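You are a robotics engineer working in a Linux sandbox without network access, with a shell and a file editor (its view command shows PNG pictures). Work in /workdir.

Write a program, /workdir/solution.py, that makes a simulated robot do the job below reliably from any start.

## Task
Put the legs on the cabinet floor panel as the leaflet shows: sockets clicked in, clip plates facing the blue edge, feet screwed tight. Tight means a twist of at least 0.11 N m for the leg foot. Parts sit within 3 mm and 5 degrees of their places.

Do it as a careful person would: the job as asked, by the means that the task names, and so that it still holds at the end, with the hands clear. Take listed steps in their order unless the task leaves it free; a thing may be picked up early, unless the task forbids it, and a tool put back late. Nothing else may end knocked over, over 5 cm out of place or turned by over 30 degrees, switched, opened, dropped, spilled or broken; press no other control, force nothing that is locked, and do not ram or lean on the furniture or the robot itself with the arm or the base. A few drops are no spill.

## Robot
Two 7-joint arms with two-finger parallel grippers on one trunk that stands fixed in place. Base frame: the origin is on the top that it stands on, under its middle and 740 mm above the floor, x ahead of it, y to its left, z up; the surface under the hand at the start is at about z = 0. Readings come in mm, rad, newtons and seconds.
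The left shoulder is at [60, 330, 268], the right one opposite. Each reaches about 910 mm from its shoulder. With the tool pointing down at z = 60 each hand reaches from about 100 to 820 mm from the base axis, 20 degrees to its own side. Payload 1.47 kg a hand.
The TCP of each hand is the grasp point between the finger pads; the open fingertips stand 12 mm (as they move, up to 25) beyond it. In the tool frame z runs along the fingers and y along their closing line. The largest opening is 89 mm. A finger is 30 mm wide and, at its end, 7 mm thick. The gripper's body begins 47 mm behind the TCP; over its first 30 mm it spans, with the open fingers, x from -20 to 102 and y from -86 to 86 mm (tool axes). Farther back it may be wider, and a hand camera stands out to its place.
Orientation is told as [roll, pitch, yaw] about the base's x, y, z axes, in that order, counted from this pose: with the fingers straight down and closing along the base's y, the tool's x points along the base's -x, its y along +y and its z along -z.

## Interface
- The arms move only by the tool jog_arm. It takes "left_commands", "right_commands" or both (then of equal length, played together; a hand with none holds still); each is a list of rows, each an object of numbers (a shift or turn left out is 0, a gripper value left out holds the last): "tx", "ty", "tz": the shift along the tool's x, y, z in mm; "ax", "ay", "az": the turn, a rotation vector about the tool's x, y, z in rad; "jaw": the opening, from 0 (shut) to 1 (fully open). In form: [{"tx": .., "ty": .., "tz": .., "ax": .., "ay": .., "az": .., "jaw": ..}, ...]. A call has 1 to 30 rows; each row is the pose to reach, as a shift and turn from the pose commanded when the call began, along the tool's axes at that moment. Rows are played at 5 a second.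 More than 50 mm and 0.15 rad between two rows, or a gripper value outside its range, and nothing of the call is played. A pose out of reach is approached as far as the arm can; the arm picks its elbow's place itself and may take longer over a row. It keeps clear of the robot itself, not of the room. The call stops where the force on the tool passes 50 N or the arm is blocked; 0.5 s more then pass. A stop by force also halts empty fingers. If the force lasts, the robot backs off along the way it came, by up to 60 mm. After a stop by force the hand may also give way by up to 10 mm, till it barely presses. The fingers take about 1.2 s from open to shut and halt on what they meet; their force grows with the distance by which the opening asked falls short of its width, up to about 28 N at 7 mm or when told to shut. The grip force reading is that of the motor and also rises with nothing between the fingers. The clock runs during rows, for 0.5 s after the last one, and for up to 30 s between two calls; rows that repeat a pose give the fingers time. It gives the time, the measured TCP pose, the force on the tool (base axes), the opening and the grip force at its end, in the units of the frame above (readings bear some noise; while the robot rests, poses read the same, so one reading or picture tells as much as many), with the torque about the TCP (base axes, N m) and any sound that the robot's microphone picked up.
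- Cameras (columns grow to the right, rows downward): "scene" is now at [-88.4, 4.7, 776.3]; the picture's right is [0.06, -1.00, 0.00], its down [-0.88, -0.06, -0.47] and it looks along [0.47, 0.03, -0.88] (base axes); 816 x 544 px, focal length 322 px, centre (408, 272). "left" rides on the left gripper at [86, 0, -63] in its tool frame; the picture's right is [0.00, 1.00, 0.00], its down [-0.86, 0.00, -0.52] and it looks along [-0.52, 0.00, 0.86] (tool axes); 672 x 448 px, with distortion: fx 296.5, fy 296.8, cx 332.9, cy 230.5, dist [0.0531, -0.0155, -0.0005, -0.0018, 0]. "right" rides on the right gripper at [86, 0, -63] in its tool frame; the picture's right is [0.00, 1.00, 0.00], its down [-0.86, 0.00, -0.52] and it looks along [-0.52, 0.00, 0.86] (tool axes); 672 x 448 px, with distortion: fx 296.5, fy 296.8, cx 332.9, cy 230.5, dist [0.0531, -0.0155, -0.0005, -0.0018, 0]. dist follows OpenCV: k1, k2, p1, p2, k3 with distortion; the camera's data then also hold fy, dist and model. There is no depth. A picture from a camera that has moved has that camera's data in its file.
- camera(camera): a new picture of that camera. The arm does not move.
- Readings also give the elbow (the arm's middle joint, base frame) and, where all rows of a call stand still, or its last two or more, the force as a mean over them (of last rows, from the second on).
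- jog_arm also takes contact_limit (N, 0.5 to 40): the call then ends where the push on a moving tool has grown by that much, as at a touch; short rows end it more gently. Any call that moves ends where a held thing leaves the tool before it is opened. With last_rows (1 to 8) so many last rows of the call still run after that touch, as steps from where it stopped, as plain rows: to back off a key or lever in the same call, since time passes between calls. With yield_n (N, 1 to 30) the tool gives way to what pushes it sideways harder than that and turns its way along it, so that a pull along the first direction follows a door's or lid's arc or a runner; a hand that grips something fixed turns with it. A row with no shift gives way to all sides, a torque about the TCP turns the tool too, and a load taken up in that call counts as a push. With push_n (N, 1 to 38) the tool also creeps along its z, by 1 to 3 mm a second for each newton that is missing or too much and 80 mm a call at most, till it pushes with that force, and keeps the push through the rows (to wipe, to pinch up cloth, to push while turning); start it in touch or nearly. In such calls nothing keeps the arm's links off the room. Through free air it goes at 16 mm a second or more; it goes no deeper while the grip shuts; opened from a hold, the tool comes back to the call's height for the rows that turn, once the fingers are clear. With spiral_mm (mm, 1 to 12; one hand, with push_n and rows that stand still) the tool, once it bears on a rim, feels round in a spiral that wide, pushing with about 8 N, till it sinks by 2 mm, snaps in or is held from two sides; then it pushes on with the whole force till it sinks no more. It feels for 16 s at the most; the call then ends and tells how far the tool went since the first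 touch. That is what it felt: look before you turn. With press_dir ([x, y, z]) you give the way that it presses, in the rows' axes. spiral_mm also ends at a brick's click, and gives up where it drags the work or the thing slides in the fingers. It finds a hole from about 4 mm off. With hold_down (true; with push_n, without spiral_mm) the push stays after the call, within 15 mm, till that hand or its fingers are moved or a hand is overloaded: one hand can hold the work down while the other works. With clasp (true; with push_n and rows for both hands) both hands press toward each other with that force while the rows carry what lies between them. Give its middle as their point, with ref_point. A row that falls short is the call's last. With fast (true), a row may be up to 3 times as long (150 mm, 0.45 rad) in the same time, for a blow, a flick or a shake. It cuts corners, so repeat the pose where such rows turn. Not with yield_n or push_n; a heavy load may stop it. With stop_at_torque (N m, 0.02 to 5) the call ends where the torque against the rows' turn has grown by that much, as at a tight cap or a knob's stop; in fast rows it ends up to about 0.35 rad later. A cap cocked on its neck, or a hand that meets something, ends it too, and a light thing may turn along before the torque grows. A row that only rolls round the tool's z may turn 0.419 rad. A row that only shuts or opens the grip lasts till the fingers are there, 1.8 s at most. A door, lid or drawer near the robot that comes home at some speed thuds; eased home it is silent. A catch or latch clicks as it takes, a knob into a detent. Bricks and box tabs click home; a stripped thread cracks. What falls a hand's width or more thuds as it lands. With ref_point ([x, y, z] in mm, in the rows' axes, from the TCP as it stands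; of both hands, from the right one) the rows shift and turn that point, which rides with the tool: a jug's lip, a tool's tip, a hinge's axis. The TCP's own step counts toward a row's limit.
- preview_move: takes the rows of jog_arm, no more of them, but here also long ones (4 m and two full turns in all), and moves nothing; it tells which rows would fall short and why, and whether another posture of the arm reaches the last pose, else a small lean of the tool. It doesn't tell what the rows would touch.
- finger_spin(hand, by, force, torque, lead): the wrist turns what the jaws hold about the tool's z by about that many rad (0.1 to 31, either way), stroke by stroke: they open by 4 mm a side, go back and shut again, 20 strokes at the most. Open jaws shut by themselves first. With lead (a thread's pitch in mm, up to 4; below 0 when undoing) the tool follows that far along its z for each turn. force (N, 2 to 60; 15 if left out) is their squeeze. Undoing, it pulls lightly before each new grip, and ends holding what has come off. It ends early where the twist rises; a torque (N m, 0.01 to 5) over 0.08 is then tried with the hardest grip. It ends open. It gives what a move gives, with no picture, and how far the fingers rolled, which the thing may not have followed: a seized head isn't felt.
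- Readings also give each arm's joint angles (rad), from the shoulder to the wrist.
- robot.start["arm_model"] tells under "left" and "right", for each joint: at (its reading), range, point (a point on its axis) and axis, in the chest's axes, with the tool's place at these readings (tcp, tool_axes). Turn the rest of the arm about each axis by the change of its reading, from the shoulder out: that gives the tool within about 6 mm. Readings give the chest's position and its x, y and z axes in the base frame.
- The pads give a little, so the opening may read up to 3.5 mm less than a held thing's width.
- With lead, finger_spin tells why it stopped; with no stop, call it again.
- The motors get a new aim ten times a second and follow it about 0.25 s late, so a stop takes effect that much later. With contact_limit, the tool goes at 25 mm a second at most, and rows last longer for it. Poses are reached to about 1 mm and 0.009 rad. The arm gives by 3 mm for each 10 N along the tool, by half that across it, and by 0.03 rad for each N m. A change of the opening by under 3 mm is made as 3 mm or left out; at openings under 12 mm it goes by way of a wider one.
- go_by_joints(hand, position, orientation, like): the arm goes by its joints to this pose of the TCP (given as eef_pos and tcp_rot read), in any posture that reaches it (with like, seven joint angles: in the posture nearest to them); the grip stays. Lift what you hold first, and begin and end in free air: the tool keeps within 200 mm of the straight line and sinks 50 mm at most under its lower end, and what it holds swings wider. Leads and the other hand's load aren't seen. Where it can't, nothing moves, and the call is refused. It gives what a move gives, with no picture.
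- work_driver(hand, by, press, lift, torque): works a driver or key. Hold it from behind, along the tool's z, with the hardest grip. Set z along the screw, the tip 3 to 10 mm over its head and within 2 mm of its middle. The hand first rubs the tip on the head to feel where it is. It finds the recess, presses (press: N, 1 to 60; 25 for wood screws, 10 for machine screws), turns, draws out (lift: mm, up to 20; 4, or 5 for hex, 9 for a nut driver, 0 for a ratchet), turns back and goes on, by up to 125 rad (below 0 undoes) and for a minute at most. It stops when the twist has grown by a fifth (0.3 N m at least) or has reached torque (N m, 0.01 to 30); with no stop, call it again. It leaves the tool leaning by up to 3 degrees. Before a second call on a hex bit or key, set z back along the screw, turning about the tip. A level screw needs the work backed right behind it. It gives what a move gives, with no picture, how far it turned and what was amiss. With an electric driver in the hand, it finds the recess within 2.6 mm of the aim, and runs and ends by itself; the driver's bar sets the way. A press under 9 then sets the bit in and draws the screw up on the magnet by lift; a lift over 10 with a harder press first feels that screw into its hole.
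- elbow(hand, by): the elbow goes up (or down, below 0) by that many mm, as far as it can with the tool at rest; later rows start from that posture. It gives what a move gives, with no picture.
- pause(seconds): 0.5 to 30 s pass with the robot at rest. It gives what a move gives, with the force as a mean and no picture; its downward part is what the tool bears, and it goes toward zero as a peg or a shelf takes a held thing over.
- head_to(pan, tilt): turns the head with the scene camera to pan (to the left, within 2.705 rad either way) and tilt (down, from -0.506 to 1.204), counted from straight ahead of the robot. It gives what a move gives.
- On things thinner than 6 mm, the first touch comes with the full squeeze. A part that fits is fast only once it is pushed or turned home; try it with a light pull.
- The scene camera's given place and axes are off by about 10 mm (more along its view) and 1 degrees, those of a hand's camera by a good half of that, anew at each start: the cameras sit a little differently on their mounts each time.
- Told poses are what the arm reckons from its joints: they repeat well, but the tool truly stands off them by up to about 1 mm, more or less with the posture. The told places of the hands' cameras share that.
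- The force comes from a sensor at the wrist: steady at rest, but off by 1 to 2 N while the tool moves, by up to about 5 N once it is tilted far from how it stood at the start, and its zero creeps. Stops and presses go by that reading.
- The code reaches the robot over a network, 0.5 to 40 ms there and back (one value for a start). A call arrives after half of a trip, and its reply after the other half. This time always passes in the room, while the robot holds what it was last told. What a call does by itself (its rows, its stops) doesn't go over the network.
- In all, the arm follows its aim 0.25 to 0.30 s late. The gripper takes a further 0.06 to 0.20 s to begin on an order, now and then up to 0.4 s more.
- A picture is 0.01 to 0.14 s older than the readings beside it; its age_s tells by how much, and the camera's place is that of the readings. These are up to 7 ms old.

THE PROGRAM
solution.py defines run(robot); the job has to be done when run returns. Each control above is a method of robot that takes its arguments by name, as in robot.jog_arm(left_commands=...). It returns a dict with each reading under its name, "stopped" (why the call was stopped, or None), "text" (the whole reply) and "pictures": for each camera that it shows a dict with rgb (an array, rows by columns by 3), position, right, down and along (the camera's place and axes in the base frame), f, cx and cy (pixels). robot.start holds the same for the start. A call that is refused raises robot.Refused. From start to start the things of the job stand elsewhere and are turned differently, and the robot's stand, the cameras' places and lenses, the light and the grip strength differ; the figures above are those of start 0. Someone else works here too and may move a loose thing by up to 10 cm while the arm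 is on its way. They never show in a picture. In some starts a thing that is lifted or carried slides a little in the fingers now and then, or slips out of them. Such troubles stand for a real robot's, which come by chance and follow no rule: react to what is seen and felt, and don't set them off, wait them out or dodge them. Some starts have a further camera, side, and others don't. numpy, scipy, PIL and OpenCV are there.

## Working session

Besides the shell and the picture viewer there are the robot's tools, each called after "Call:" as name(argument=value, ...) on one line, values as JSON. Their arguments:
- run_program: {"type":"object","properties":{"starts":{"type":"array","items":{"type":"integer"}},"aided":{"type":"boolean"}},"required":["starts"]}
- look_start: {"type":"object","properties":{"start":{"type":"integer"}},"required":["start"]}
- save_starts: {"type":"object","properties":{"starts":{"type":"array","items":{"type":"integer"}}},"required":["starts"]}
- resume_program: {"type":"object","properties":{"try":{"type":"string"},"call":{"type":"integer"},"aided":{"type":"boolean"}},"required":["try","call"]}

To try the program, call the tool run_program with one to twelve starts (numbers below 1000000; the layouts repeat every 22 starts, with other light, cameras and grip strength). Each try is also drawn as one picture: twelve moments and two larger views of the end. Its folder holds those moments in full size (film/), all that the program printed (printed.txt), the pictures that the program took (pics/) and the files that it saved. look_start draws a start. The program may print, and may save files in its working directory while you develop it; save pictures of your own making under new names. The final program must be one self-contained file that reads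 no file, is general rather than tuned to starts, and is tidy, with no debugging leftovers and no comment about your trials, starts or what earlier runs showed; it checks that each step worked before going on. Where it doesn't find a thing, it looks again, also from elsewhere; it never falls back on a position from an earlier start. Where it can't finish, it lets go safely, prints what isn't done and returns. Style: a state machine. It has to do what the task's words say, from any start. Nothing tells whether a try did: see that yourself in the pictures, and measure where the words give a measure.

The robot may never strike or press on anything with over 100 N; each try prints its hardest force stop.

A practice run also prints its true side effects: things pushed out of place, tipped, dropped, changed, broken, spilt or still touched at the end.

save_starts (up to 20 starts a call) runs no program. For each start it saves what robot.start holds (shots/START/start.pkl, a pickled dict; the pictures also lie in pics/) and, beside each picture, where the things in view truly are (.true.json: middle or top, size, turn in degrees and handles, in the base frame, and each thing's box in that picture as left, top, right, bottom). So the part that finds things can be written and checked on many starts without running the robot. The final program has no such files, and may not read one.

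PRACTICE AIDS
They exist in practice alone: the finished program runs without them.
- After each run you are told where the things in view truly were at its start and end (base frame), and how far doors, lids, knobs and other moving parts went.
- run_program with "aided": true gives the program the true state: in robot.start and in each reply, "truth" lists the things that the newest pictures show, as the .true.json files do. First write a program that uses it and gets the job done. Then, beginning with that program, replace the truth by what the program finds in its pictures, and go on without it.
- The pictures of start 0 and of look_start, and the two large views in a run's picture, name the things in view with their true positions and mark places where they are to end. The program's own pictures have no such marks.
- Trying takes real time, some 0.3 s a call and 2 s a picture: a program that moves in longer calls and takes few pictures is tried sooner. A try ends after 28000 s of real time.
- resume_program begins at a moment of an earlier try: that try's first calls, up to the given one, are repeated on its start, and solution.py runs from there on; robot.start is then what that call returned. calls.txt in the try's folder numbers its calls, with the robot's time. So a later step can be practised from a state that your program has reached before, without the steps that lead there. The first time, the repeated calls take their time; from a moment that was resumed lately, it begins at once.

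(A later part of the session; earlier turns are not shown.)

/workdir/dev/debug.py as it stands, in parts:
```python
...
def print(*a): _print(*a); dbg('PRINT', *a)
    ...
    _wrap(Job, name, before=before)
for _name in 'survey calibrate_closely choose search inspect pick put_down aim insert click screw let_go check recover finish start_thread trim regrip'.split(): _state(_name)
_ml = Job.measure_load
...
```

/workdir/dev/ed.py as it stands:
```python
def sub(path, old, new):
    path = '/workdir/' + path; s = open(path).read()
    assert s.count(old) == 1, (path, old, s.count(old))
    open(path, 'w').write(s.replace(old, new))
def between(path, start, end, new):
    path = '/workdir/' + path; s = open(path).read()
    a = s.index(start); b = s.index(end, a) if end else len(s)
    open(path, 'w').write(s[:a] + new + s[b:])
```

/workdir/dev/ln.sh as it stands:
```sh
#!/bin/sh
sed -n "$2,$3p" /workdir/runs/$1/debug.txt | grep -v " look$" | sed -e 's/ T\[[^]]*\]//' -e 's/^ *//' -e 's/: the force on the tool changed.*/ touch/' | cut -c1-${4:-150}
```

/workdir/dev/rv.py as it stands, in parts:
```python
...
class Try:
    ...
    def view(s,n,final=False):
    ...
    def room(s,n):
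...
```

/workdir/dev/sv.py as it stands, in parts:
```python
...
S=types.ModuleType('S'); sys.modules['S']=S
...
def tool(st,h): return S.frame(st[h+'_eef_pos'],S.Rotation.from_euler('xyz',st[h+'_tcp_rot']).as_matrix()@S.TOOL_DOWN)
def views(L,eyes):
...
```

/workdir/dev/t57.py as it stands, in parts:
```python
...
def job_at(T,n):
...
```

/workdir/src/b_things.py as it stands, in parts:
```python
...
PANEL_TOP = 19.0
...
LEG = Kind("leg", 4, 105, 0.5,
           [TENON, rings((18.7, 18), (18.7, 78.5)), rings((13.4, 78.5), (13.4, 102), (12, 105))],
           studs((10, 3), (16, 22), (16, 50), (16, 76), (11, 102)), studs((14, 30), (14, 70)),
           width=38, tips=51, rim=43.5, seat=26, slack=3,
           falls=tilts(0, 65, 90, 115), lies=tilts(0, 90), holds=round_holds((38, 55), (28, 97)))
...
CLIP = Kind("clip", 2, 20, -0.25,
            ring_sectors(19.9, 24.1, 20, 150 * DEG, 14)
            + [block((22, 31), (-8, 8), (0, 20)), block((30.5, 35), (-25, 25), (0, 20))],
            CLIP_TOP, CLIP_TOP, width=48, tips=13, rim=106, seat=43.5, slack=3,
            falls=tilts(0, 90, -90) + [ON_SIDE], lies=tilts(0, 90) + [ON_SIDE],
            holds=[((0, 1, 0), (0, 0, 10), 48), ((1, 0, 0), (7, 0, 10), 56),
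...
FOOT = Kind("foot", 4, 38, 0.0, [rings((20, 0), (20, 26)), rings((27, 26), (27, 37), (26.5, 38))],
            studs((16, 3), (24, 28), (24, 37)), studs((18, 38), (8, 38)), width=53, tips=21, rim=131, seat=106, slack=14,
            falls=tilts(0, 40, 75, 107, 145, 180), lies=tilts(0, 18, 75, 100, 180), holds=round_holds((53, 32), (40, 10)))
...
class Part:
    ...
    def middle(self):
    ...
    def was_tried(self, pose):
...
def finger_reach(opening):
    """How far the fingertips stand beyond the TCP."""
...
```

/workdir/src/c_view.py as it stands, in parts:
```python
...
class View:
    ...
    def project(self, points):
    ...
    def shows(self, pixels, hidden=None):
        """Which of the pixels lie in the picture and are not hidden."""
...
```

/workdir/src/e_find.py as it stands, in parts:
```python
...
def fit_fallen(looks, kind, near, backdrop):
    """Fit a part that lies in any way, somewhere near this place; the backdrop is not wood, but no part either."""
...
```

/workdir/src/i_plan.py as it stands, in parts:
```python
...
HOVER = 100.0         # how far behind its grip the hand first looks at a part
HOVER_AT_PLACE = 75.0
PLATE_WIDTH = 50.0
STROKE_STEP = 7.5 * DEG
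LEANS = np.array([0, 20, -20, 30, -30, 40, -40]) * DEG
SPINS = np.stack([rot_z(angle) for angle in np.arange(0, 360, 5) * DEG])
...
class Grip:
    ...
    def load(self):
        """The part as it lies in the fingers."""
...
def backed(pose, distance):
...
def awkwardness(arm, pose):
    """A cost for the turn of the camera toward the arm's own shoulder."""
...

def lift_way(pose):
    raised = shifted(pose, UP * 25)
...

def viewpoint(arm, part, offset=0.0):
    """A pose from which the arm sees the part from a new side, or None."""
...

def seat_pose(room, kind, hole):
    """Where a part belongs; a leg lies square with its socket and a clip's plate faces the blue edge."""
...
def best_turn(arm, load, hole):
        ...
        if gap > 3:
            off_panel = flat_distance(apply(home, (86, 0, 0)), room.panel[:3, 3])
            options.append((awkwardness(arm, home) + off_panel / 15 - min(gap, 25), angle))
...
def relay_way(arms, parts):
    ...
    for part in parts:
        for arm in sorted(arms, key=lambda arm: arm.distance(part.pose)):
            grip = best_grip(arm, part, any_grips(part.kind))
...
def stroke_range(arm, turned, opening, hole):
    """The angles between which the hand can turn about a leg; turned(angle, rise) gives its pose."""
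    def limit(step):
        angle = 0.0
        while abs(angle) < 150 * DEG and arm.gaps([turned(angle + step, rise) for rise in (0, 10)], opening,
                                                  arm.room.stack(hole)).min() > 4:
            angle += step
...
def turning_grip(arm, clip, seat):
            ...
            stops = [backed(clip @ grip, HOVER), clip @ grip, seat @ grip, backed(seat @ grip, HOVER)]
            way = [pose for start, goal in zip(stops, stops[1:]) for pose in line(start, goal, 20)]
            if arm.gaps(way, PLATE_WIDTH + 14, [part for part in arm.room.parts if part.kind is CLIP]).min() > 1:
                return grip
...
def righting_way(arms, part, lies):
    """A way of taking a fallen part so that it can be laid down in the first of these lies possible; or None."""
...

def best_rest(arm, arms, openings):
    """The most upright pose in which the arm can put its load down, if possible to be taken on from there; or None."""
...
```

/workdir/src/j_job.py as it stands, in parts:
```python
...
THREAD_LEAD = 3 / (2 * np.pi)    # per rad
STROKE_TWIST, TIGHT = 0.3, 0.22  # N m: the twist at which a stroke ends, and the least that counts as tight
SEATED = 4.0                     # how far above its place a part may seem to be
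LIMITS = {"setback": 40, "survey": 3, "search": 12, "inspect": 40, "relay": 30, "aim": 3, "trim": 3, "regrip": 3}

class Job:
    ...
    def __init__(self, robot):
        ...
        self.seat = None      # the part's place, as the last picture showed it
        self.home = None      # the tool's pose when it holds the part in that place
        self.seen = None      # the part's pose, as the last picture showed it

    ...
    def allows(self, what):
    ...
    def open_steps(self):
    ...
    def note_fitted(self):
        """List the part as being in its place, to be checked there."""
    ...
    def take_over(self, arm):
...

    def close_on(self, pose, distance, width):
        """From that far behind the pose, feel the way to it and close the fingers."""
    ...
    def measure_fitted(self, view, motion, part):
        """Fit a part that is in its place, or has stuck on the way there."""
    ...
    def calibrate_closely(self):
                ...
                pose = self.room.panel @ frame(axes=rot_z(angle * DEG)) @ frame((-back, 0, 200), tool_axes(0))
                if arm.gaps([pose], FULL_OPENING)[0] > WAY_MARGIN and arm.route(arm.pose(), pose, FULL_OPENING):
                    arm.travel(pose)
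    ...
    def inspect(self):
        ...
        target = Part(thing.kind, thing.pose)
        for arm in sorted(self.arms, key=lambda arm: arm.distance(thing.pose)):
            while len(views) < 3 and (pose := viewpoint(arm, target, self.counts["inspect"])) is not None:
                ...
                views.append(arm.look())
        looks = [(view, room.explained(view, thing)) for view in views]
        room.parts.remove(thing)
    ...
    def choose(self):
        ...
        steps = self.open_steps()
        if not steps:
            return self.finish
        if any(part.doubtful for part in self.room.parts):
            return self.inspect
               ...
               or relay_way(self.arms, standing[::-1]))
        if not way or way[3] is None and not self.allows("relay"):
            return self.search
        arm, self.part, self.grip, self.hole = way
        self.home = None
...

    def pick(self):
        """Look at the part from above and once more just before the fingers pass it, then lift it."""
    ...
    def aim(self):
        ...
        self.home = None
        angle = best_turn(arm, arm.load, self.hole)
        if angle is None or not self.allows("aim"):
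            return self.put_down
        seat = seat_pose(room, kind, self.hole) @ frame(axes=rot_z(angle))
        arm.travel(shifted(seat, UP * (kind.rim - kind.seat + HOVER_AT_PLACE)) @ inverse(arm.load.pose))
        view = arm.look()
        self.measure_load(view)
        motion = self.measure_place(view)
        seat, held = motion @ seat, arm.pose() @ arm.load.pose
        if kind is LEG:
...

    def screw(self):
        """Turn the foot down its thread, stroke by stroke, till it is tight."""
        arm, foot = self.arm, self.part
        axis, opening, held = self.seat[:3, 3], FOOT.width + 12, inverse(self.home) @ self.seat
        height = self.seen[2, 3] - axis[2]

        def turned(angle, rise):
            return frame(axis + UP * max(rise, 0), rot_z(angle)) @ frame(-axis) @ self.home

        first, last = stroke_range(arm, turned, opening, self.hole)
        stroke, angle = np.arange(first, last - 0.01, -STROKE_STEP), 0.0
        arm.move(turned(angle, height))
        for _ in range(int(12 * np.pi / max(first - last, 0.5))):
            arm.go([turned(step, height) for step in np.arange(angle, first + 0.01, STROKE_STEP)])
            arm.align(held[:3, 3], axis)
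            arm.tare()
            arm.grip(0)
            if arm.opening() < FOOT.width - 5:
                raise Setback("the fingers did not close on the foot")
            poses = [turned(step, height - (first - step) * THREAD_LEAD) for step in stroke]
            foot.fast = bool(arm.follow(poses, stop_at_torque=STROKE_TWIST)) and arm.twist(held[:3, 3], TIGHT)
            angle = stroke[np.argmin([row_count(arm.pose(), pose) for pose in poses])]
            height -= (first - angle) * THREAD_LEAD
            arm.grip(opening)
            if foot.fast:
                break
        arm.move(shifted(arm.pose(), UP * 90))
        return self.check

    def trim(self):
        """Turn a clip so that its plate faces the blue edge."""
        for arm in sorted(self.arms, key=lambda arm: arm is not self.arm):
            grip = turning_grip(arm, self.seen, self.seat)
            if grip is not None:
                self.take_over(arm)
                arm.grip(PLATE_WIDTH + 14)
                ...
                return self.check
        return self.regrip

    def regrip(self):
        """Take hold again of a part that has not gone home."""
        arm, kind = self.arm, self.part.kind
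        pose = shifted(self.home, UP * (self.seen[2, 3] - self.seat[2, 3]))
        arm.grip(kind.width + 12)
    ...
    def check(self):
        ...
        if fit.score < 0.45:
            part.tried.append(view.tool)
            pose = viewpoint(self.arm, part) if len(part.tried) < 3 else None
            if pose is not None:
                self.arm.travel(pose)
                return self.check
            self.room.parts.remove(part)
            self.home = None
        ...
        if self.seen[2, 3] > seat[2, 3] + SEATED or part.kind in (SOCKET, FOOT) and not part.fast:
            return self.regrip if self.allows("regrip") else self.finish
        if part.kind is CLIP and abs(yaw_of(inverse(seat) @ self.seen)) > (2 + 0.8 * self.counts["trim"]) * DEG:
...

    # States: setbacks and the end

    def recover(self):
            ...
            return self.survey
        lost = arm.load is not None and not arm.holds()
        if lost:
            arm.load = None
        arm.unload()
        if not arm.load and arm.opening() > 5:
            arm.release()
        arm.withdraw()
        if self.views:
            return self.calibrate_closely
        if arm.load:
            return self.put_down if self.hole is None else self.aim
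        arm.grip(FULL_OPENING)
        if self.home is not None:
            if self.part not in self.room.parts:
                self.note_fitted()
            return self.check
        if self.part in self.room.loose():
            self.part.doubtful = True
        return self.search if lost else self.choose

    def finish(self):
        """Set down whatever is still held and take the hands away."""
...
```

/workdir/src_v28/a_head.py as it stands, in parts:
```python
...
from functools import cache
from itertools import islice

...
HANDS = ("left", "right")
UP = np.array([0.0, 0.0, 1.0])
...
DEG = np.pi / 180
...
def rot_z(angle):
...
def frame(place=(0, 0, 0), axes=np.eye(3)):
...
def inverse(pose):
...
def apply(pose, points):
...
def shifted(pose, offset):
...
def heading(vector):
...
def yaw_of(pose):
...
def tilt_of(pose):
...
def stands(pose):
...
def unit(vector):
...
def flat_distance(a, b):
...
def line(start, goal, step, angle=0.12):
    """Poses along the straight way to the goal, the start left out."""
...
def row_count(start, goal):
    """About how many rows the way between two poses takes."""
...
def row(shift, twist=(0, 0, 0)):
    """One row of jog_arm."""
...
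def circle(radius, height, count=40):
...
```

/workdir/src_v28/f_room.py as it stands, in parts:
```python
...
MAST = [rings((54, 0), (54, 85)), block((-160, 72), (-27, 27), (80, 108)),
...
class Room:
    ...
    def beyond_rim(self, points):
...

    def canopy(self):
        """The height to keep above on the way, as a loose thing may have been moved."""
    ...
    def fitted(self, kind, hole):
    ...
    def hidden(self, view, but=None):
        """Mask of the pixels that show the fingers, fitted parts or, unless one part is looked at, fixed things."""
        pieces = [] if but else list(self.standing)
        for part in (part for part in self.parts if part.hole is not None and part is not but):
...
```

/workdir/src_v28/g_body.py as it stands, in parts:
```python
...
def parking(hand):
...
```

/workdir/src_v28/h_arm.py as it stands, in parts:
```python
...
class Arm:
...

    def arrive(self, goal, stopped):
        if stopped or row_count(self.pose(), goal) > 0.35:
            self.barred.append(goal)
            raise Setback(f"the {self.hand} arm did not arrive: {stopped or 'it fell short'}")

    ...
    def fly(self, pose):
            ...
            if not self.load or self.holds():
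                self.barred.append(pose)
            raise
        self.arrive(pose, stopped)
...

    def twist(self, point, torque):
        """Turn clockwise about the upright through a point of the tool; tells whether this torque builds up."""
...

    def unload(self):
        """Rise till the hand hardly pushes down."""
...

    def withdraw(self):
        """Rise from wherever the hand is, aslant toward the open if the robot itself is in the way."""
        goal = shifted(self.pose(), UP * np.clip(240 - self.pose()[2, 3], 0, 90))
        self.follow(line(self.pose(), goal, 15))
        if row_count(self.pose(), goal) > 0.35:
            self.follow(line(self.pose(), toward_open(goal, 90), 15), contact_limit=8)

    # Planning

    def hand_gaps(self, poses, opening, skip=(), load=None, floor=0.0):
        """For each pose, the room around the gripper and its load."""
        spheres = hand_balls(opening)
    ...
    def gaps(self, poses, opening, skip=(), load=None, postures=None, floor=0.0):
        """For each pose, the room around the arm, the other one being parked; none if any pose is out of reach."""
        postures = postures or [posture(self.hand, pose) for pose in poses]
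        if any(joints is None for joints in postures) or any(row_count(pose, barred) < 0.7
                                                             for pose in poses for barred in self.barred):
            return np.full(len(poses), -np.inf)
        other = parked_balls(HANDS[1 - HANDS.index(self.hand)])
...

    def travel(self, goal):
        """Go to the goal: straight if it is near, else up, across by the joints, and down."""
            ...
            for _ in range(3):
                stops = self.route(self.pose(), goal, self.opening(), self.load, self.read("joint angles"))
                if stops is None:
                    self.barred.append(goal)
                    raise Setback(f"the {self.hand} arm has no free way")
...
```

```bash
cd /workdir && grep -n "fitted clip\|== trim\|== pick.*clip\|== pick.*foot\|slipped" runs/029_start34/debug.txt | cut -c1-130; sh dev/ln.sh 029_start34 955 968 130
```

```text
67:PRINT Setback: the socket slipped out of the fingers
403:PRINT Setback: the leg slipped out of the fingers
564:== pick cpu64 right clip [270.9, -386.0, 0.0] hole 1 lean 0 room 17 op 62
585:PRINT Setback: the clip slipped out of the fingers
630:== pick cpu72 left clip [352.4, 375.2, 0.0] hole 0 lean 0 room 17 op 62
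659:  fitted clip 0 s0.79 off [-1.0, 0.1, 2.1] [0.0, -0.3, -0.4]
662:== pick cpu74 left clip [223.1, -233.3, 0.3] hole 1 lean 0 room 17 op 62
698:  fitted clip 1 s0.84 off [-1.0, -0.4, 1.1] [0.0, -0.2, 1.0]
703:== pick cpu79 right foot [420.2, -419.2, 0.0] hole 1 lean 0 room 17 op 67
812:== pick cpu84 left foot [139.1, 181.3, 0.0] hole None lean 30 room 17 op 67
839:== pick cpu86 left foot [310.0, 20.2, 19.0] hole 0 lean 0 room 17 op 67
921:== pick cpu89 right foot [169.0, -218.5, 0.0] hole None lean 30 room 17 op 67
944:== pick cpu91 right foot [310.0, 20.2, 19.0] hole 3 lean 0 room 17 op 67
964:PRINT Setback: the foot slipped out of the fingers
1006:== pick cpu100 left foot [376.0, 57.3, 56.7] hole None lean 40 room 17 op 54
1045:== pick cpu111 left foot [339.1, 33.4, 38.6] hole None lean 10 room 17 op 67
1069:== pick cpu114 left foot [270.0, 20.2, 19.0] hole 2 lean 0 room 17 op 67
1167:== pick cpu116 left foot [182.2, 365.4, 0.0] hole None lean 20 room 17 op 67
1194:== pick cpu117 left foot [310.0, 20.2, 19.0] hole 3 lean 0 room 17 op 67
730 t1185 r jog6  [309.4 20.1 162.4] [-0.4 0.1 160.0] F[0.0 -0.1 -0.4] op53.2  
load foot s0.96 in tool [-0.44, 0.11, 43.41] ax[0.1, -0.4] yaw-20.0 moved [-0.5, 0.1, -0.2] [-0.0, -0.0, -0.0]
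== aim cpu92
732 t1187 r go_  [347.9 -22.5 192.3] [-0.1 0.3 -160.1] F[0.1 0.1 -0.8] op53.2  
PRINT injected drop foot [347.9, -22.5, 192.3]
733 t1188 r jog3  [365.5 -19.0 192.7] [-0.1 0.2 -160.1] F[0.0 -0.2 -0.2] op66.8  thud
734 t1189 r jog3  [365.5 -19.1 192.7] [-0.1 0.3 -160.1] F[0.0 -0.1 -0.1] op66.8  
735 t1191 r jog1  [365.5 -19.1 192.6] [-0.1 0.3 -160.1] F[-0.1 -0.2 -0.2] op0.0  
PRINT Setback: the foot slipped out of the fingers
== recover cpu92
736 t1192 r jog4  [364.9 -19.1 239.7] [-0.1 0.3 -160.1] F[0.0 -0.3 -0.2] op0.0  
737 t1194 r jog1  [365.1 -19.0 239.8] [-0.1 0.3 -160.1] F[0.0 -0.3 -0.2] op88.8  
== search cpu92
```

```bash
cd /workdir/dev && cat > t70.py <<'EOF'
from rv import *
from t57 import job_at
T=Try(sys.argv[1]); hole=int(sys.argv[2])
for l in T.log:
    if not l['parts'] or not any(p[0]=='clip' and p[2]==hole for p in l['parts']): continue
    J=job_at(T,l['n']); v=T.view(l['n']); J.arm=J.arms[S.HANDS.index(l['hand'])]; J.arm.load=None
    part=J.room.fitted(S.CLIP,hole)
    if not v.shows(v.project(part.middle()[None]))[0] or np.linalg.norm(v.centre-part.middle())>420: continue
    f=J.measure_fitted(v,np.eye(4),part)
    print(l['n'],l['state'],l['hand'],'score %.2f shown %.2f'%(f.score,f.shown),'yaw %.1f'%(S.yaw_of(S.inverse(part.pose)@f.pose)/S.DEG))
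EOF
python3 t70.py 029_start34 0
```

```text
487 check left score 0.81 shown 0.61 yaw -0.3
610 check right score 0.23 shown 0.47 yaw -1.8
616 pick left score 0.80 shown 0.60 yaw 0.8
625 pick left score 0.50 shown 0.62 yaw 1.1
636 pick left score 0.69 shown 0.61 yaw -1.3
643 pick left score 0.57 shown 0.43 yaw 2.7
645 aim left score 0.73 shown 0.43 yaw 0.4
700 check left score 0.72 shown 0.40 yaw -21.4
714 put_down right score 0.50 shown 0.46 yaw -18.1
722 pick right score 0.64 shown 0.46 yaw -22.3
762 inspect left score 0.88 shown 0.69 yaw -22.2
765 inspect left score 0.79 shown 0.42 yaw -22.6
769 inspect left score 0.90 shown 0.67 yaw -22.0
773 pick left score 0.47 shown 0.75 yaw -19.6
775 pick left score 0.42 shown 0.68 yaw -20.8
781 pick left score 0.16 shown 0.31 yaw -19.2
784 put_down left score 0.88 shown 0.62 yaw -22.2
793 inspect left score 0.79 shown 0.72 yaw -23.4
796 inspect left score 0.47 shown 0.55 yaw -21.7
799 inspect left score 0.90 shown 0.43 yaw -22.7
802 pick left score 0.47 shown 0.30 yaw -21.1
809 pick left score 0.48 shown 0.25 yaw -8.0
812 put_down left score 0.87 shown 0.63 yaw -22.5
821 pick left score 0.52 shown 0.44 yaw -22.6
830 pick left score 0.62 shown 0.50 yaw -22.3
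832 aim left score 0.88 shown 0.49 yaw -21.8
905 pick left score 0.81 shown 0.64 yaw -20.9
914 pick left score 0.92 shown 0.60 yaw -22.2
918 put_down left score 0.11 shown 0.55 yaw 30.6
926 pick left score 0.88 shown 0.64 yaw -22.2
928 pick left score 0.78 shown 0.61 yaw -21.9
936 pick left score 0.95 shown 0.61 yaw -22.2
```

```bash
cd /workdir && a=$(grep -n "^   645 look" runs/029_start34/debug.txt | cut -d: -f1); b=$(grep -n "^   700 look" runs/029_start34/debug.txt | cut -d: -f1); sed -n "$a,${b}p" runs/029_start34/debug.txt | grep -v "jog1 \|jog2 " | cut -c1-125 | sed 's/^ *//'
```

```text
645 look
load foot s0.94 in tool [-0.14, -0.31, 43.22] ax[-0.1, -0.1] yaw-169.9 moved [0.0, 0.3, -0.1] [0.0, -0.0, 0.0]
panel [0.78, 0.09, -0.0] 0.03
== insert cpu87
646 t1019 l jog3 cont8 [225.9 160.3 178.5] [0.0 -0.1 130.0] F[0.0 -0.1 -0.6] T[0.01 0.00 0.00] op53.6  
647 t1023 l jog16 cont4 [225.8 160.1 163.3] [0.0 -0.1 130.0] F[0.0 -0.2 0.3] T[0.01 0.00 -0.01] op53.6  
648 t1025 l jog16 cont4 [226.2 159.9 157.3] [0.0 -0.1 130.0] F[-0.6 0.2 1.0] T[0.02 -0.02 0.00] op53.6 stopped in row 9 (l
649 t1026 l jog3  [226.5 159.5 157.2] [0.0 -0.2 130.1] F[-2.0 1.6 7.6] T[0.11 0.11 0.01] op53.6  
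== start_thread cpu87
== screw cpu87
653 t1032 l jog13  [225.9 160.3 156.9] [0.1 -0.1 -139.7] F[0.5 -0.6 1.1] T[0.08 0.08 -0.01] op65.2  
655 t1038 l jog18 stop0.3 [225.9 159.8 156.1] [0.1 0.0 92.9] F[-0.5 0.4 -0.7] T[-0.09 -0.09 0.01] op53.6  
656 t1040 l jog7 stop0.3 [225.3 160.6 155.5] [-0.3 -0.1 40.1] F[-0.2 -1.4 -0.6] T[-0.24 -0.06 0.01] op53.6  
658 t1046 l jog18  [226.0 159.9 156.0] [-0.3 -0.2 167.6] F[-0.5 0.4 -0.6] T[-0.06 -0.08 0.00] op65.2  
659 t1048 l jog7  [226.5 160.3 155.8] [-0.1 -0.2 -140.0] F[-0.4 0.3 -0.6] T[-0.04 -0.05 -0.01] op65.2  
661 t1054 l jog18 stop0.3 [225.3 159.6 154.9] [0.1 0.0 92.5] F[-0.4 0.0 0.1] T[-0.06 -0.04 0.02] op53.6  
662 t1055 l jog7 stop0.3 [225.3 160.7 154.2] [-0.2 -0.2 40.0] F[-2.7 -1.3 2.9] T[-0.18 0.13 0.03] op53.6  
664 t1061 l jog18  [226.6 159.6 155.1] [-0.6 0.2 167.6] F[0.1 0.1 0.0] T[-0.01 0.00 0.00] op65.2  
665 t1063 l jog7  [225.8 160.2 154.2] [0.0 -0.6 -139.7] F[-0.2 0.1 -0.1] T[-0.01 -0.04 0.01] op65.2  
668 t1069 l jog18 stop0.3 [225.4 160.3 152.9] [0.2 0.0 92.6] F[-1.6 -1.0 0.4] T[0.02 0.21 0.03] op53.6  
669 t1071 l jog7 stop0.3 [225.5 160.8 152.6] [0.1 -0.2 40.1] F[-1.5 -0.1 0.0] T[0.01 0.18 0.02] op53.6  
671 t1076 l jog18  [226.0 159.8 153.0] [-0.2 -0.3 167.8] F[0.2 -0.1 0.0] T[0.03 0.02 0.01] op65.2  
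672 t1078 l jog7  [226.4 160.0 152.7] [0.0 0.1 -139.7] F[0.1 -0.1 0.2] T[0.03 0.02 0.01] op65.2  
674 t1084 l jog18 stop0.3 [225.5 160.3 152.1] [0.3 0.4 92.5] F[-0.2 -1.3 3.1] T[-0.16 0.03 0.02] op53.6  
675 t1086 l jog7 stop0.3 [225.3 160.1 151.6] [0.2 -0.4 40.2] F[-1.6 -1.7 3.0] T[-0.12 0.12 0.03] op53.6  
677 t1092 l jog18  [226.2 160.1 150.0] [-0.3 0.0 167.8] F[-0.2 0.1 -0.2] T[-0.02 -0.04 0.00] op65.2  
678 t1094 l jog7  [226.6 160.5 151.0] [0.1 -0.2 -139.6] F[0.2 0.3 -0.6] T[-0.06 0.03 -0.01] op65.2  
680 t1100 l jog18 stop0.3 [225.2 160.2 150.2] [0.1 0.2 92.8] F[-0.1 -2.3 0.5] T[-0.10 0.02 0.03] op53.6  
681 t1102 l jog7 stop0.3 [225.3 160.4 149.9] [0.1 -0.4 39.7] F[-1.5 -2.1 0.4] T[-0.12 0.06 0.02] op53.6  
683 t1107 l jog18  [226.3 159.8 149.3] [-0.1 -0.2 167.5] F[-0.4 -0.1 0.5] T[0.02 -0.06 0.00] op65.2  
684 t1108 l jog7  [226.0 160.2 149.7] [-0.2 0.3 -139.8] F[-0.4 0.2 0.5] T[-0.01 -0.06 0.00] op65.2  
686 t1116 l jog18 stop0.3 [225.2 159.3 149.2] [-0.2 0.1 92.6] F[0.2 -0.8 3.4] T[0.12 0.00 0.04] op53.6  
687 t1118 l jog7 stop0.3 [225.3 160.3 149.0] [-0.3 0.0 40.0] F[0.3 -3.7 -0.2] T[-0.29 -0.04 0.21] op53.6  
689 t1123 l jog18  [226.2 160.8 148.6] [0.3 -0.3 167.7] F[0.3 -0.6 -0.1] T[0.07 0.03 0.01] op65.2  
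690 t1125 l jog7  [226.5 159.7 149.2] [-0.3 0.1 -139.9] F[0.1 -0.4 -0.2] T[0.05 0.00 0.01] op65.2  
692 t1131 l jog18 stop0.3 [225.4 159.9 149.5] [0.0 0.0 93.5] F[0.1 -0.2 0.6] T[0.01 0.05 0.67] op53.2  
693 t1132 l jog8 stop0.3 [225.3 160.0 149.6] [-0.2 -0.1 88.7] F[0.0 0.1 0.0] T[-0.02 -0.04 0.01] op53.2 stopped in row 3 (
699 t1138 l jog4  [224.9 160.2 239.6] [-0.3 0.0 86.8] F[0.1 -0.3 0.1] T[0.04 0.01 -0.01] op64.8  
== check cpu87
700 look
```

```bash
cd /workdir/dev && cat t58.py; time python3 t58.py 029_start20 70,-50,0
```

```text
from t57 import *
T=Try(sys.argv[1]); L=[l for l in T.log if l['state']=='inspect']; c=np.array(eval(sys.argv[2]),float); ims=[]
for i in range(0,len(L),3):
    ls=L[i:i+3]; room=T.room(ls[0]['n']); near=[p for p in room.loose() if S.flat_distance(p.middle(),c)<50]
    if not near: continue
    th=near[0]; th.doubtful=True; V=[T.view(l['n']) for l in ls]; looks=[(v,room.explained(v,th)) for v in V]
    F=[S.fit_fallen(looks,k,th.middle(),room.standing) for k in S.KINDS]; f=S.ranked(F)[0]
    print([l['n'] for l in ls],th.middle().round(),[round(float(x.score),2) for x in F],f.middle().round(1),round(S.tilt_of(f.pose)/S.DEG),f.shown)
    for v,h in looks: ims.append(label(draw(v,f.kind,f.pose,h,w=130,size=300),f'{v.l["n"]}'))
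    if len(ims)>=12: break
sheet(ims,'a',6)
[373, 377, 381] [ 87. -40.  52.] [0.18, 0.24, 0.16, 0.12] [ 54.7 -59.   18.9] 88 1.0
[478, 482, 486] [ 61. -59.  18.] [0.16, 0.19, 0.19, 0.16] [24.3 -8.3 45.5] 113 1.0
[511, 514, 518] [ 86. -39.  52.] [0.17, 0.28, 0.21, 0.15] [ 55.  -59.   17.8] 88 1.0
[544, 547, 551] [ 88. -37.  52.] [0.26, 0.23, 0.16, 0.19] [ 75.9 -42.3  18.8] 77 0.5311776346259105
real	0m25.445s
user	0m25.721s
sys	0m0.098s
```

View /workdir/view/a.png

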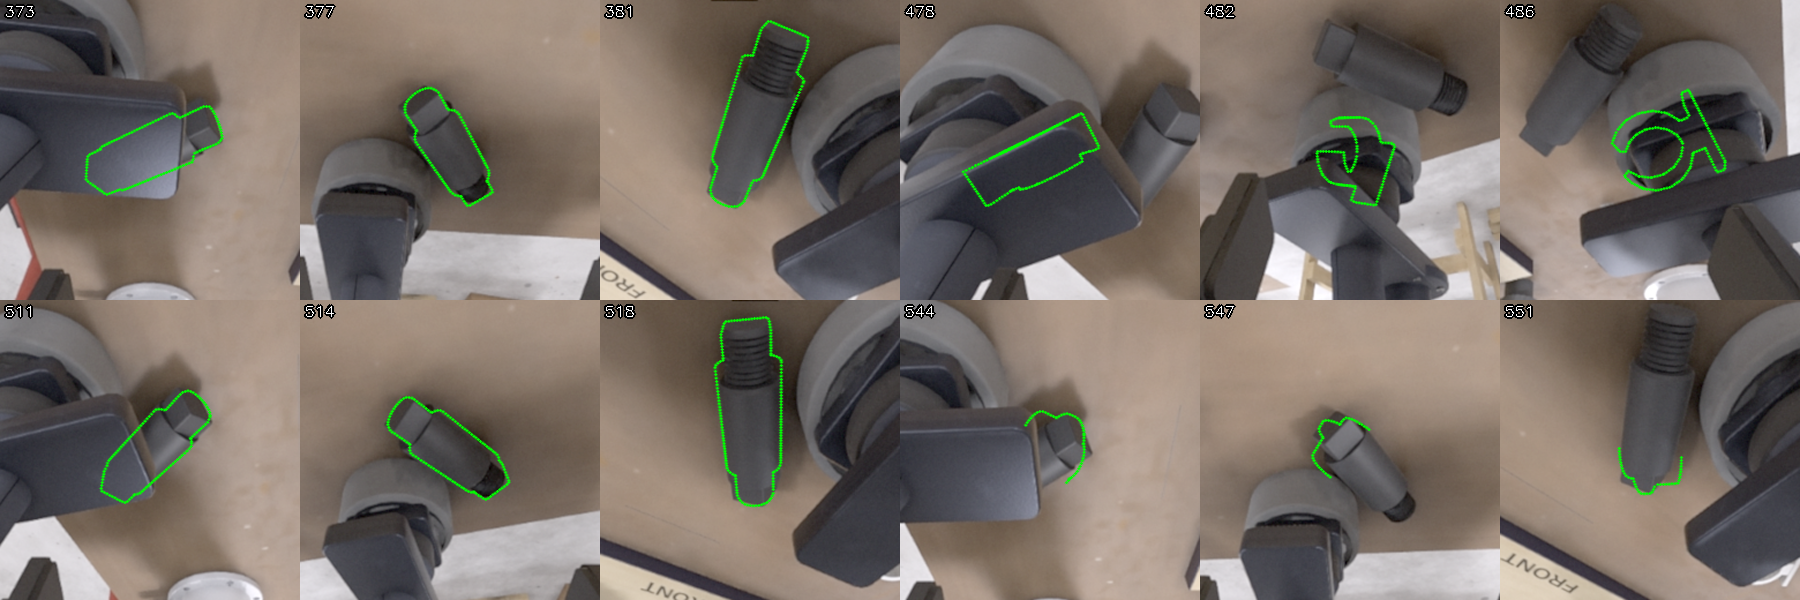

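```bash
cd /workdir && cp -r src src_v29 && cat > dev/e30.py <<'EOF'
from ed import *
H='src/h_arm.py'; J='src/j_job.py'; P='src/i_plan.py'; R='src/f_room.py'
# arm
between(H,'    def twist(self, point, torque):','    def unload(self):','''    def twist(self, point):
        """The torque that holds the hand back from turning clockwise about the upright through a point of the tool."""
        return self.wrench()[5] - np.cross(self.pose()[:3, :3] @ point / 1000, self.wrench()[:3])[2]

    def wind(self, poses, point, torque):
        """Turn through the poses; once that goes heavily, go on in small steps till the twist has this size."""
        for first in range(0, len(poses), ROWS_PER_CALL):
            stopped = self.follow(poses[first:first + ROWS_PER_CALL], stop_at_torque=torque)
            if stopped or self.twist(point) > torque / 2:
                for _ in range(24):
                    if self.twist(point) < torque:
                        self.play([row((0, 0, 0), -0.5 * DEG * UP @ self.pose()[:3, :3])] * 2, ref_point=point.tolist())
                break

''')
between(H,'    def withdraw(self):','    # Planning','''    def withdraw(self):
        """Rise from wherever the hand is; if no way leads on from there, come upright toward the open."""
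        self.follow(line(self.pose(), shifted(self.pose(), UP * np.clip(240 - self.pose()[2, 3], 0, 90)), 15))
        if not self.way_to(parking(self.hand)):
            place = self.pose()[:3, 3]
            upright = frame((*place[:2], max(place[2] + 30, 240)), tool_axes(yaw_of(self.pose())))
            ways = [line(self.pose(), toward_open(upright, distance), 15) for distance in (90, 0)]
            self.follow(max(ways, key=lambda way: min(self.hand_gaps(way, self.opening(), (), self.load).min(), 5)),
                        contact_limit=8)

''')
sub(H,'''    def arrive(self, goal, stopped):
        if stopped or row_count(self.pose(), goal) > 0.35:
            self.barred.append(goal)
''','''    def bar(self, pose):
        if row_count(pose, parking(self.hand)) > 1:
            self.barred.append(pose)

    def arrive(self, goal, stopped):
        if stopped or row_count(self.pose(), goal) > 0.35:
            self.bar(goal)
''')
sub(H,'''                self.barred.append(pose)
            raise''','''                self.bar(pose)
            raise''')
sub(H,'''        """For each pose, the room around the arm, the other one being parked; none if any pose is out of reach."""
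        postures = postures or [posture(self.hand, pose) for pose in poses]
        if any(joints is None for joints in postures) or any(row_count(pose, barred) < 0.7
                                                             for pose in poses for barred in self.barred):
''','''        """The room around the arm at each pose of a way, the other arm being parked; none if it cannot go that way."""
        postures = postures or [posture(self.hand, pose) for pose in poses]
        if (any(joints is None for joints in postures) or np.abs(np.diff(postures, axis=0)).max(initial=0) > 2
                or any(row_count(pose, barred) < 0.7 for pose in poses for barred in self.barred)):
''')
sub(H,'''    def travel(self, goal):''','''    def way_to(self, goal):
        """The route from where the arm is."""
        return self.route(self.pose(), goal, self.opening(), self.load, self.read("joint angles"))

    def travel(self, goal):''')
sub(H,'''self.route(self.pose(), goal, self.opening(), self.load, self.read("joint angles"))
                if stops is None:
                    self.barred.append(goal)''','''self.way_to(goal)
                if stops is None:
                    self.bar(goal)''')
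# room
sub(R,'''        """Mask of the pixels that show the fingers, fitted parts or, unless one part is looked at, fixed things."""
        pieces = [] if but else list(self.standing)''','''        """Mask of the fingers, the fitted parts, the mast and, unless one part is looked at, all fixed things."""
        pieces = list(MAST if but else self.standing)''')
sub(R,'''    def canopy(self):''','''    def in_sight(self, point, eye):
        """Whether no fixed thing stands between the two."""
        return all(solid.gaps(np.linspace(point, eye, 16)[2:]).min() > 8 for solid in self.fixed)

    def canopy(self):''')
# plan
between(P,'def viewpoint(arm, part, offset=0.0):','def seat_pose(','''def viewpoint(arm, part, offset):
    """A pose from which the arm sees the part from a new side, or None; a fitted clip is not seen from behind."""
    sides = yaw_of(part.pose) + offset + SIDES[:5 if part.kind is CLIP and part.hole is not None else None]
    poses = []
    for distance in (140, 210):
        for lean in np.array([15, 0, 30, -20, -35]) * DEG:
            around = [backed(frame(part.middle(), tool_axes(side, lean)), distance) for side in sides]
            poses += sorted(around, key=lambda pose: awkwardness(arm, pose))
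    return next((pose for pose in poses if not part.was_tried(pose)
                 and arm.room.in_sight(part.middle(), apply(pose, CAMERA))
                 and arm.gaps([pose], FULL_OPENING)[0] > FLIGHT_GAP
                 and arm.route(parking(arm.hand), pose, FULL_OPENING)), None)


''')
sub(P,'''LEANS = np''','''SHOVE = 60.0
CAMERA = np.array([86.0, 0, -63])    # in the tool frame
SIDES = np.array([0, 45, -45, 90, -90, 135, -135, 180]) * DEG
LEANS = np''')
sub(P,'apply(home, (86, 0, 0))','apply(home, CAMERA * (1, 1, 0))')
sub(P,'''        while abs(angle) < 150 * DEG and arm.gaps([turned(angle + step, rise) for rise in (0, 10)], opening,
                                                  arm.room.stack(hole)).min() > 4:''','''        while abs(angle) < 150 * DEG and arm.gaps([turned(angle, 10), turned(angle + step, 0)], opening,
                                                  arm.room.stack(hole)).min() > 4:''')
sub(P,'''def best_rest(arm''','''def open_directions(room, part):
    """The directions in which the part can be pushed, the one that leaves it the most room first."""
    corners = apply(part.pose, part.kind.corners)
    raised = corners * (1, 1, 0) + UP * (corners[:, 2].min() + 45)
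    options = []
    for direction in circle(1, 0, 24):
        gaps = room.gaps(corners + UP * 4 + direction * np.linspace(0, SHOVE, 5)[:, None, None], [part]).min(1)
        goal = part.middle() + SHOVE * direction
        if gaps.min() > gaps[0] - 1.5 and room.beyond_rim(goal) < -60:
            space = room.gaps(raised + SHOVE * direction, [part]).min()
            options.append((space - flat_distance(goal, OPEN_SPOT) / 20, direction))
    return [direction for _, direction in sorted(options, key=lambda option: -option[0])]


def shoving_way(arms, part):
    """A way of pushing a part into the open with shut fingers: arm, first pose and shift; or None."""
    corners = apply(part.pose, part.kind.corners)
    heights = [height for height in (corners[:, 2].min() + 6, PANEL_TOP + 3.5) if height < corners[:, 2].max() - 10]
    for direction in open_directions(arms[0].room, part):
        behind = ((part.middle() - corners) @ direction).max() + 20
        spot, shift = (part.middle() - behind * direction)[:2], (behind + SHOVE / 2) * direction
        poses = [backed(frame((*spot, height + 15 * abs(np.sin(lean))), tool_axes(heading(direction) + side, lean)),
                        finger_reach(0)) for lean in LEANS for height in heights for side in SIDES]
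        for pose in compress(poses, arms[0].hand_gaps(poses, 0) > 2):
            stops = [backed(pose, HOVER), pose, shifted(pose, shift), backed(shifted(pose, shift), HOVER)]
            for arm in sorted(arms, key=lambda arm: arm.distance(pose)):
                if (arm.gaps(way_through(stops), 0, [part]).min() > 2
                        and all(arm.route(parking(arm.hand), stop, 0) for stop in stops[::3])):
                    return arm, pose, shift
    return None


def best_rest(arm''')
sub(P,'''            way = [pose for start, goal in zip(stops, stops[1:]) for pose in line(start, goal, 20)]
            if arm.gaps(way, PLATE_WIDTH + 14, [part for part in arm.room.parts if part.kind is CLIP]).min() > 1:''','''            clips = [part for part in arm.room.parts if part.kind is CLIP]
            if arm.gaps(way_through(stops), PLATE_WIDTH + 14, clips).min() > 1:''')
sub(P,'''def lift_way(pose):''','''def way_through(stops):
    return [pose for start, goal in zip(stops, stops[1:]) for pose in line(start, goal, 20)]


def lift_way(pose):''')
sub('src/a_head.py','import islice','import compress, islice')
# job
sub(J,'''STROKE_TWIST, TIGHT = 0.3, 0.22  # N m: the twist at which a stroke ends, and the least that counts as tight''','''STROKE_TWIST, TIGHT = 0.26, 0.18  # N m: the twist at which a stroke ends, and the least that counts as tight''')
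sub(J,'''LIMITS = {"setback": 40, "survey": 3, "search": 12, "inspect": 40, "relay": 30, "aim": 3, "trim": 3, "regrip": 3}''','''LIMITS = {"setback": 40, "survey": 3, "search": 12, "inspect": 40, "relay": 30, "shove": 8, "review": CLIP.count,
          "aim": 3, "trim": 3, "regrip": 3}''')
sub(J,'''    def close_on(self''','''    def go_and_see(self, part, arms, offset=0.0):
        """Bring the camera of the first arm that can do so to a new view of the part; tells whether one could."""
        for arm in arms:
            pose = viewpoint(arm, part, offset)
            if pose is not None:
                part.tried.append(pose)
                self.take_over(arm)
                arm.grip(FULL_OPENING)
                arm.travel(pose)
                return True
        return False

    def close_on(self''')
sub(J,'''arm.route(arm.pose(), pose, FULL_OPENING):''','''arm.way_to(pose):''')
between(J,'''        for arm in sorted(self.arms, key=lambda arm: arm.distance(thing.pose)):''','''        looks = [(view, room.explained''','''        while len(views) < 3 and self.go_and_see(target, nearest_first(self.arms, thing), self.counts["inspect"]):
            views.append(self.arm.look())
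''')
sub(J,'''        if not steps:
            return self.finish
''','''        if not steps:
            return self.review if self.allows("review") else self.finish
''')
sub(J,'''        if not way or way[3] is None and not self.allows("relay"):
            return self.search
''','''        if not way:
            return self.shove
        if way[3] is None and not self.allows("relay"):
            return self.finish
''')
sub(J,'''    def pick(self):''','''    def shove(self):
        """Push a part that cannot be gripped where it lies into the open."""
        parts = self.room.loose(self.open_steps()[0][0])
        way = next(filter(None, (shoving_way(self.arms, part) for part in parts)), None)
        if not way or not self.allows("shove"):
            return self.search
        arm, self.part, pose, shift = way
        self.take_over(arm)
        arm.grip(0)
        arm.travel(backed(pose, HOVER))
        arm.tare()
        self.part.doubtful = True
        if not arm.feel(pose[:3, 2] * HOVER, 4, 4):
            arm.feel(shift, 3, 6)
            self.part.pose, self.part.tried = shifted(self.part.pose, SHOVE * unit(shift)), []
        arm.move(backed(arm.pose(), HOVER))
        return self.choose

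    def pick(self):''')
sub(P,'return arm, pose, shift','return arm, part, pose, shift')
sub(P,'arm, first pose and shift','arm, part, first pose and shift')
sub(P,'''            for arm in sorted(arms, key=lambda arm: arm.distance(pose)):''','''            for arm in nearest_first(arms, part):''')
import re
s=open('/workdir/'+P).read().replace('sorted(arms, key=lambda arm: arm.distance(part.pose))','nearest_first(arms, part)'); open('/workdir/'+P,'w').write(s)
sub(P,'''def way_through(stops):''','''def nearest_first(arms, part):
    return sorted(arms, key=lambda arm: arm.distance(part.pose))


def way_through(stops):''')
sub(J,'''        seat = seat_pose(room, kind, self.hole) @ frame(axes=rot_z(angle))
        arm.travel(shifted(seat, UP * (kind.rim - kind.seat + HOVER_AT_PLACE)) @ inverse(arm.load.pose))
''','''        self.seat = seat_pose(room, kind, self.hole) @ frame(axes=rot_z(angle))
        self.home = self.seat @ inverse(arm.load.pose)
        arm.travel(shifted(self.home, UP * (kind.rim - kind.seat + HOVER_AT_PLACE)))
''')
sub(J,'''        self.home = None
        angle = best_turn''','''        angle = best_turn''')
sub(J,'seat, held = motion @ seat, arm','seat, held = motion @ self.seat, arm')
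between(J,'''    def screw(self):''','''    def trim(self):''','''    def screw(self):
        """Turn the foot down its thread, stroke by stroke and slowly at the end, till it is tight."""
        arm, foot = self.arm, self.part
        axis, opening, held = self.seat[:3, 3], FOOT.width + 12, (inverse(self.home) @ self.seat)[:3, 3]
        height = self.seen[2, 3] - axis[2]

        def turned(angle, rise):
            return frame(axis + UP * max(rise, 0), rot_z(angle)) @ frame(-axis) @ self.home

        def angle_now():
            return yaw_of(arm.pose() @ inverse(self.home))

        first, last = stroke_range(arm, turned, opening, self.hole)
        arm.move(turned(0, height))
        for _ in range(int(12 * np.pi / max(first - last, 0.5))):
            if arm.follow([turned(angle, height) for angle in (*np.arange(angle_now(), first, STROKE_STEP), first)]):
                raise Setback("the hand met something in turning back")
            arm.align(held, axis)
            arm.tare()
            arm.grip(0)
            if arm.opening() < FOOT.width - 5:
                raise Setback("the fingers did not close on the foot")
            start = angle_now()
            stroke = np.arange(start, last, -STROKE_STEP if height > 3 else -STROKE_STEP / 5)
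            arm.wind([turned(angle, height - (start - angle) * THREAD_LEAD) for angle in stroke], held, STROKE_TWIST)
            height -= (start - angle_now()) * THREAD_LEAD
            twist = arm.twist(held)
            arm.grip(opening)
            foot.fast = twist - arm.twist(held) > TIGHT
            if foot.fast:
                break
        arm.move(shifted(arm.pose(), UP * 90))
        return self.check

''')
sub(J,'''        arm, kind = self.arm, self.part.kind
        pose = shifted(self.home''','''        if self.home is None or not self.allows("regrip"):
            return self.finish
        arm, kind = self.arm, self.part.kind
        pose = shifted(self.home''')
sub(J,'''            pose = viewpoint(self.arm, part) if len(part.tried) < 3 else None
            if pose is not None:
                self.arm.travel(pose)
                return self.check
''','''            if len(part.tried) < 5 and self.go_and_see(part, [self.arm]):
                return self.check
''')
sub(J,'return self.regrip if self.allows("regrip") else self.finish','return self.regrip')
sub(J,'''    # States: setbacks and the end
''','''    def review(self):
        """Look at a clip once more at the end, as tightening the foot may have turned its leg."""
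        self.hole = self.counts["review"] - 1
        self.part = self.room.fitted(CLIP, self.hole)
        self.part.tried, self.counts["trim"] = [], 1
        if not self.go_and_see(self.part, nearest_first(self.arms, self.part)):
            return self.choose
        self.part.done = False
        return self.check

    # States: setbacks and the end
''')
between(J,'''        lost = arm.load is not None and not arm.holds()''','''    def finish(self):''','''        lost = arm.load is not None and not arm.holds()
        if lost:
            arm.load = None
            if self.home is not None and flat_distance(arm.pose()[:3, 3], self.home[:3, 3]) < 50:
                self.note_fitted()
        arm.unload()
        if not arm.load and arm.opening() > 5:
            arm.release()
        arm.withdraw()
        if self.views:
            return self.calibrate_closely
        if arm.load:
            return self.put_down if self.hole is None else self.aim
        arm.grip(FULL_OPENING)
        if self.part in self.room.stack(self.hole) and self.hole is not None and not self.part.done:
            return self.check
        if self.part in self.room.loose():
            self.part.doubtful = True
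        return self.search if lost else self.choose

''')
EOF
cd dev && python3 e30.py && cd .. && sed -i "s/start_thread trim regrip'/start_thread trim regrip shove review'/" dev/debug.py && ./build.sh && cd dev && time python3 t58.py 029_start20 70,-50,0
```

```text
2221 solution.py
[373, 377, 381] [ 87. -40.  52.] [0.26, 0.57, 0.14, 0.19] [ 54.3 -58.7  17.9] 90 0.6899249227219101
[478, 482, 486] [ 61. -59.  18.] [0.2, 0.62, 0.12, 0.19] [ 54.3 -58.2  18.5] 91 0.72592665061734
[511, 514, 518] [ 86. -39.  52.] [0.2, 0.51, 0.17, 0.24] [ 54.6 -58.9  18.7] 89 0.7641122217393405
[544, 547, 551] [ 88. -37.  52.] [0.3, 0.47, 0.33, 0.27] [ 62.8 -11.9  37.3] 61 0.2803030303030303
real	0m24.415s
user	0m24.311s
sys	0m0.181s
```

```bash
cd /workdir/dev && python3 - <<'EOF'
from ed import *
J='src/j_job.py'
sub(J,'''            part.tried.append(view.tool)
            if len(part.tried) < 5 and''','''            part.tried = part.tried or [view.tool]
            if len(part.tried) < 3 and''')
sub(J,'if self.part in self.room.stack(self.hole) and self.hole is not None and not self.part.done:','if self.part in self.room.parts and self.part.hole is not None and not self.part.done:')
EOF
cat > t71.py <<'EOF'
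from t57 import *
import time
def show(J,p):
    t=time.time(); w=S.shoving_way(J.arms,p)
    print(p.kind.name,p.middle().round(),'dirs',[round(S.heading(d)/S.DEG) for d in S.open_directions(J.room,p)],'%.1fs'%(time.time()-t))
    if w:
        arm,_,pose,shift=w; print('  ',arm.hand,pose[:3,3].round(),'lean',round(180-S.tilt_of(pose)/S.DEG),'cam',round(S.yaw_of(pose)/S.DEG),shift.round())
        p.pose=S.shifted(p.pose,S.SHOVE*S.unit(shift)); r=S.righting_way(J.arms,p,p.kind.lies); print('   then',r and (r[0].hand,round(r[2].lean/S.DEG)))
for tag in ['029_start19','029_start33']:
    T=Try(tag); J=job_at(T,T.log[-1]['n'])
    for p in J.room.loose():
        if not S.stands(p.pose): show(J,p)
T=Try('029_start20'); ls=[T.by[n] for n in (478,482,486)]; J=job_at(T,478); room=J.room
th=[p for p in room.loose() if S.flat_distance(p.middle(),(70,-50))<50][0]; th.doubtful=True
looks=[(v,room.explained(v,th)) for v in (T.view(l['n']) for l in ls)]
f=S.fit_fallen(looks,S.LEG,th.middle(),room.standing); room.parts.remove(th); room.parts.append(f)
print(S.righting_way(J.arms,f,S.LEG.lies)); show(J,f)
EOF
python3 t71.py
```

```text
socket [ 74. -34.  27.] dirs [0, 15, -15, -30, -45, -60, 30, -75, -90, 45, -105, 60, -120, 75] 1.8s
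   left [ 46. -74.  34.] lean 20 cam -45 [55. 55.  0.]
   then ('left', 40)
leg [ 94. 179.  19.] dirs [-105, -90, -120, -135] 1.6s
   left [132. 233.  50.] lean 20 cam -75 [-50. -87.   0.]
   then ('left', 0)
None
leg [ 54. -58.  18.] dirs [0, -15, -30, -45, -60, -75, -90, -105, 15, -120, 30, -135, 45, -150] 1.3s
   left [87.  5. 34.] lean 40 cam 165 [-26. -96.   0.]
   then ('right', 10)
```

```bash
cd /workdir/dev && cat t17.py | head -60; sed -n 1,30p t14.py
```

```text
from t14 import *
def why(arm,pose,opening,skip=(),load=None):
    q=S.posture(arm.hand,pose)
    if q is None: return 'noIK'
    other=S.parked_balls('left' if arm.hand=='right' else 'right')
    A,H=S.arm_balls(arm.hand,q),S.placed(pose,S.hand_balls(opening))
    return f"p{pose[:3,3].round()} q7 {q[6]:.1f} hand {arm.hand_gaps([pose],opening,skip,load)[0]:.0f} arm {(arm.room.gaps(A[9:,:3])-A[9:,3]).min():.0f} other {S.ball_gap(np.vstack([H,A]),other):.0f} self {S.ball_gap(H,A[:10]):.0f}"
old=S.Arm.travel
def travel(self,goal):
    try: old(self,goal)
    except S.Setback:
        start,op=self.pose(),self.opening(); print(' start',why(self,start,op,load=self.load)); print(' goal',why(self,goal,op,load=self.load))
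        raise
S.Arm.travel=travel
if __name__=='__main__':
    for k in [int(a) for a in sys.argv[1:]]: sim(k)
from sv import *
C=pickle.load(open('cal.pkl','rb')); R=data.survey_runs(); K={k.name:k for k in S.KINDS}
try: W=pickle.load(open('world.pkl','rb'))
except Exception:
    W=[]
    for d in R:
        L,T=data.load(d,['top0','top35','top-35','park']); eyes={h:S.Eye(*C[d]['eyes'][h]) for h in S.HANDS}; V=views(L,eyes); P=C[d]['panel']
        W.append((P,S.find_leaflet(V,P),S.find_table(V,P),T))
    pickle.dump(W,open('world.pkl','wb'))
class Fake:
    class Refused(Exception): pass
    def __init__(s):
        s.start={'stopped':None}; s.p={}; s.rows=0; s.flies=0
        for h in S.HANDS: s.start[h+'_contact_force']=s.start[h+'_ft_torque']=[0,0,0]
        for h in S.HANDS: s.set(h,S.parking(h)); s.start[h+'_opening']=89.
    def set(s,h,p):
        s.p[h]=p; q=S.posture(h,p); q=s.start[h+'_joint angles'] if q is None else q
        s.start.update({h+'_eef_pos':p[:3,3],h+'_tcp_rot':S.Rotation.from_matrix(p[:3,:3]@S.TOOL_DOWN).as_euler('xyz'),h+'_joint angles':q})
    def jog_arm(s,**k):
        h=[h for h in S.HANDS if h+'_commands' in k][0]; p0=s.p[h]; last=np.zeros(6); assert len(k[h+'_commands'])<=30
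        for r in k[h+'_commands']:
            v=np.array([r.get(n,0) for n in('tx','ty','tz','ax','ay','az')]); assert np.linalg.norm((v-last)[:3])<=50 and np.linalg.norm((v-last)[3:])<=.15,(v,last); last=v
            s.set(h,p0@S.frame(v[:3],S.turn(v[3:]))); s.rows+=1
            if 'jaw' in r: s.start[h+'_opening']=r['jaw']*89
        return s.start
    def go_by_joints(s,hand,position,orientation,like): s.set(hand,S.tool_pose(hand,np.array(like))); s.flies+=1; return s.start
def sim(k,verbose=False):
    P,lf,tb,T=W[k]; room=S.Room(P,lf,tb); room.parts=[S.Part(K[t['kind']],truth_pose(t)) for t in T if t['kind']!='leaflet']
    rb=Fake(); J=S.Job(rb); J.room=room
    for a in J.arms: a.room=room
```

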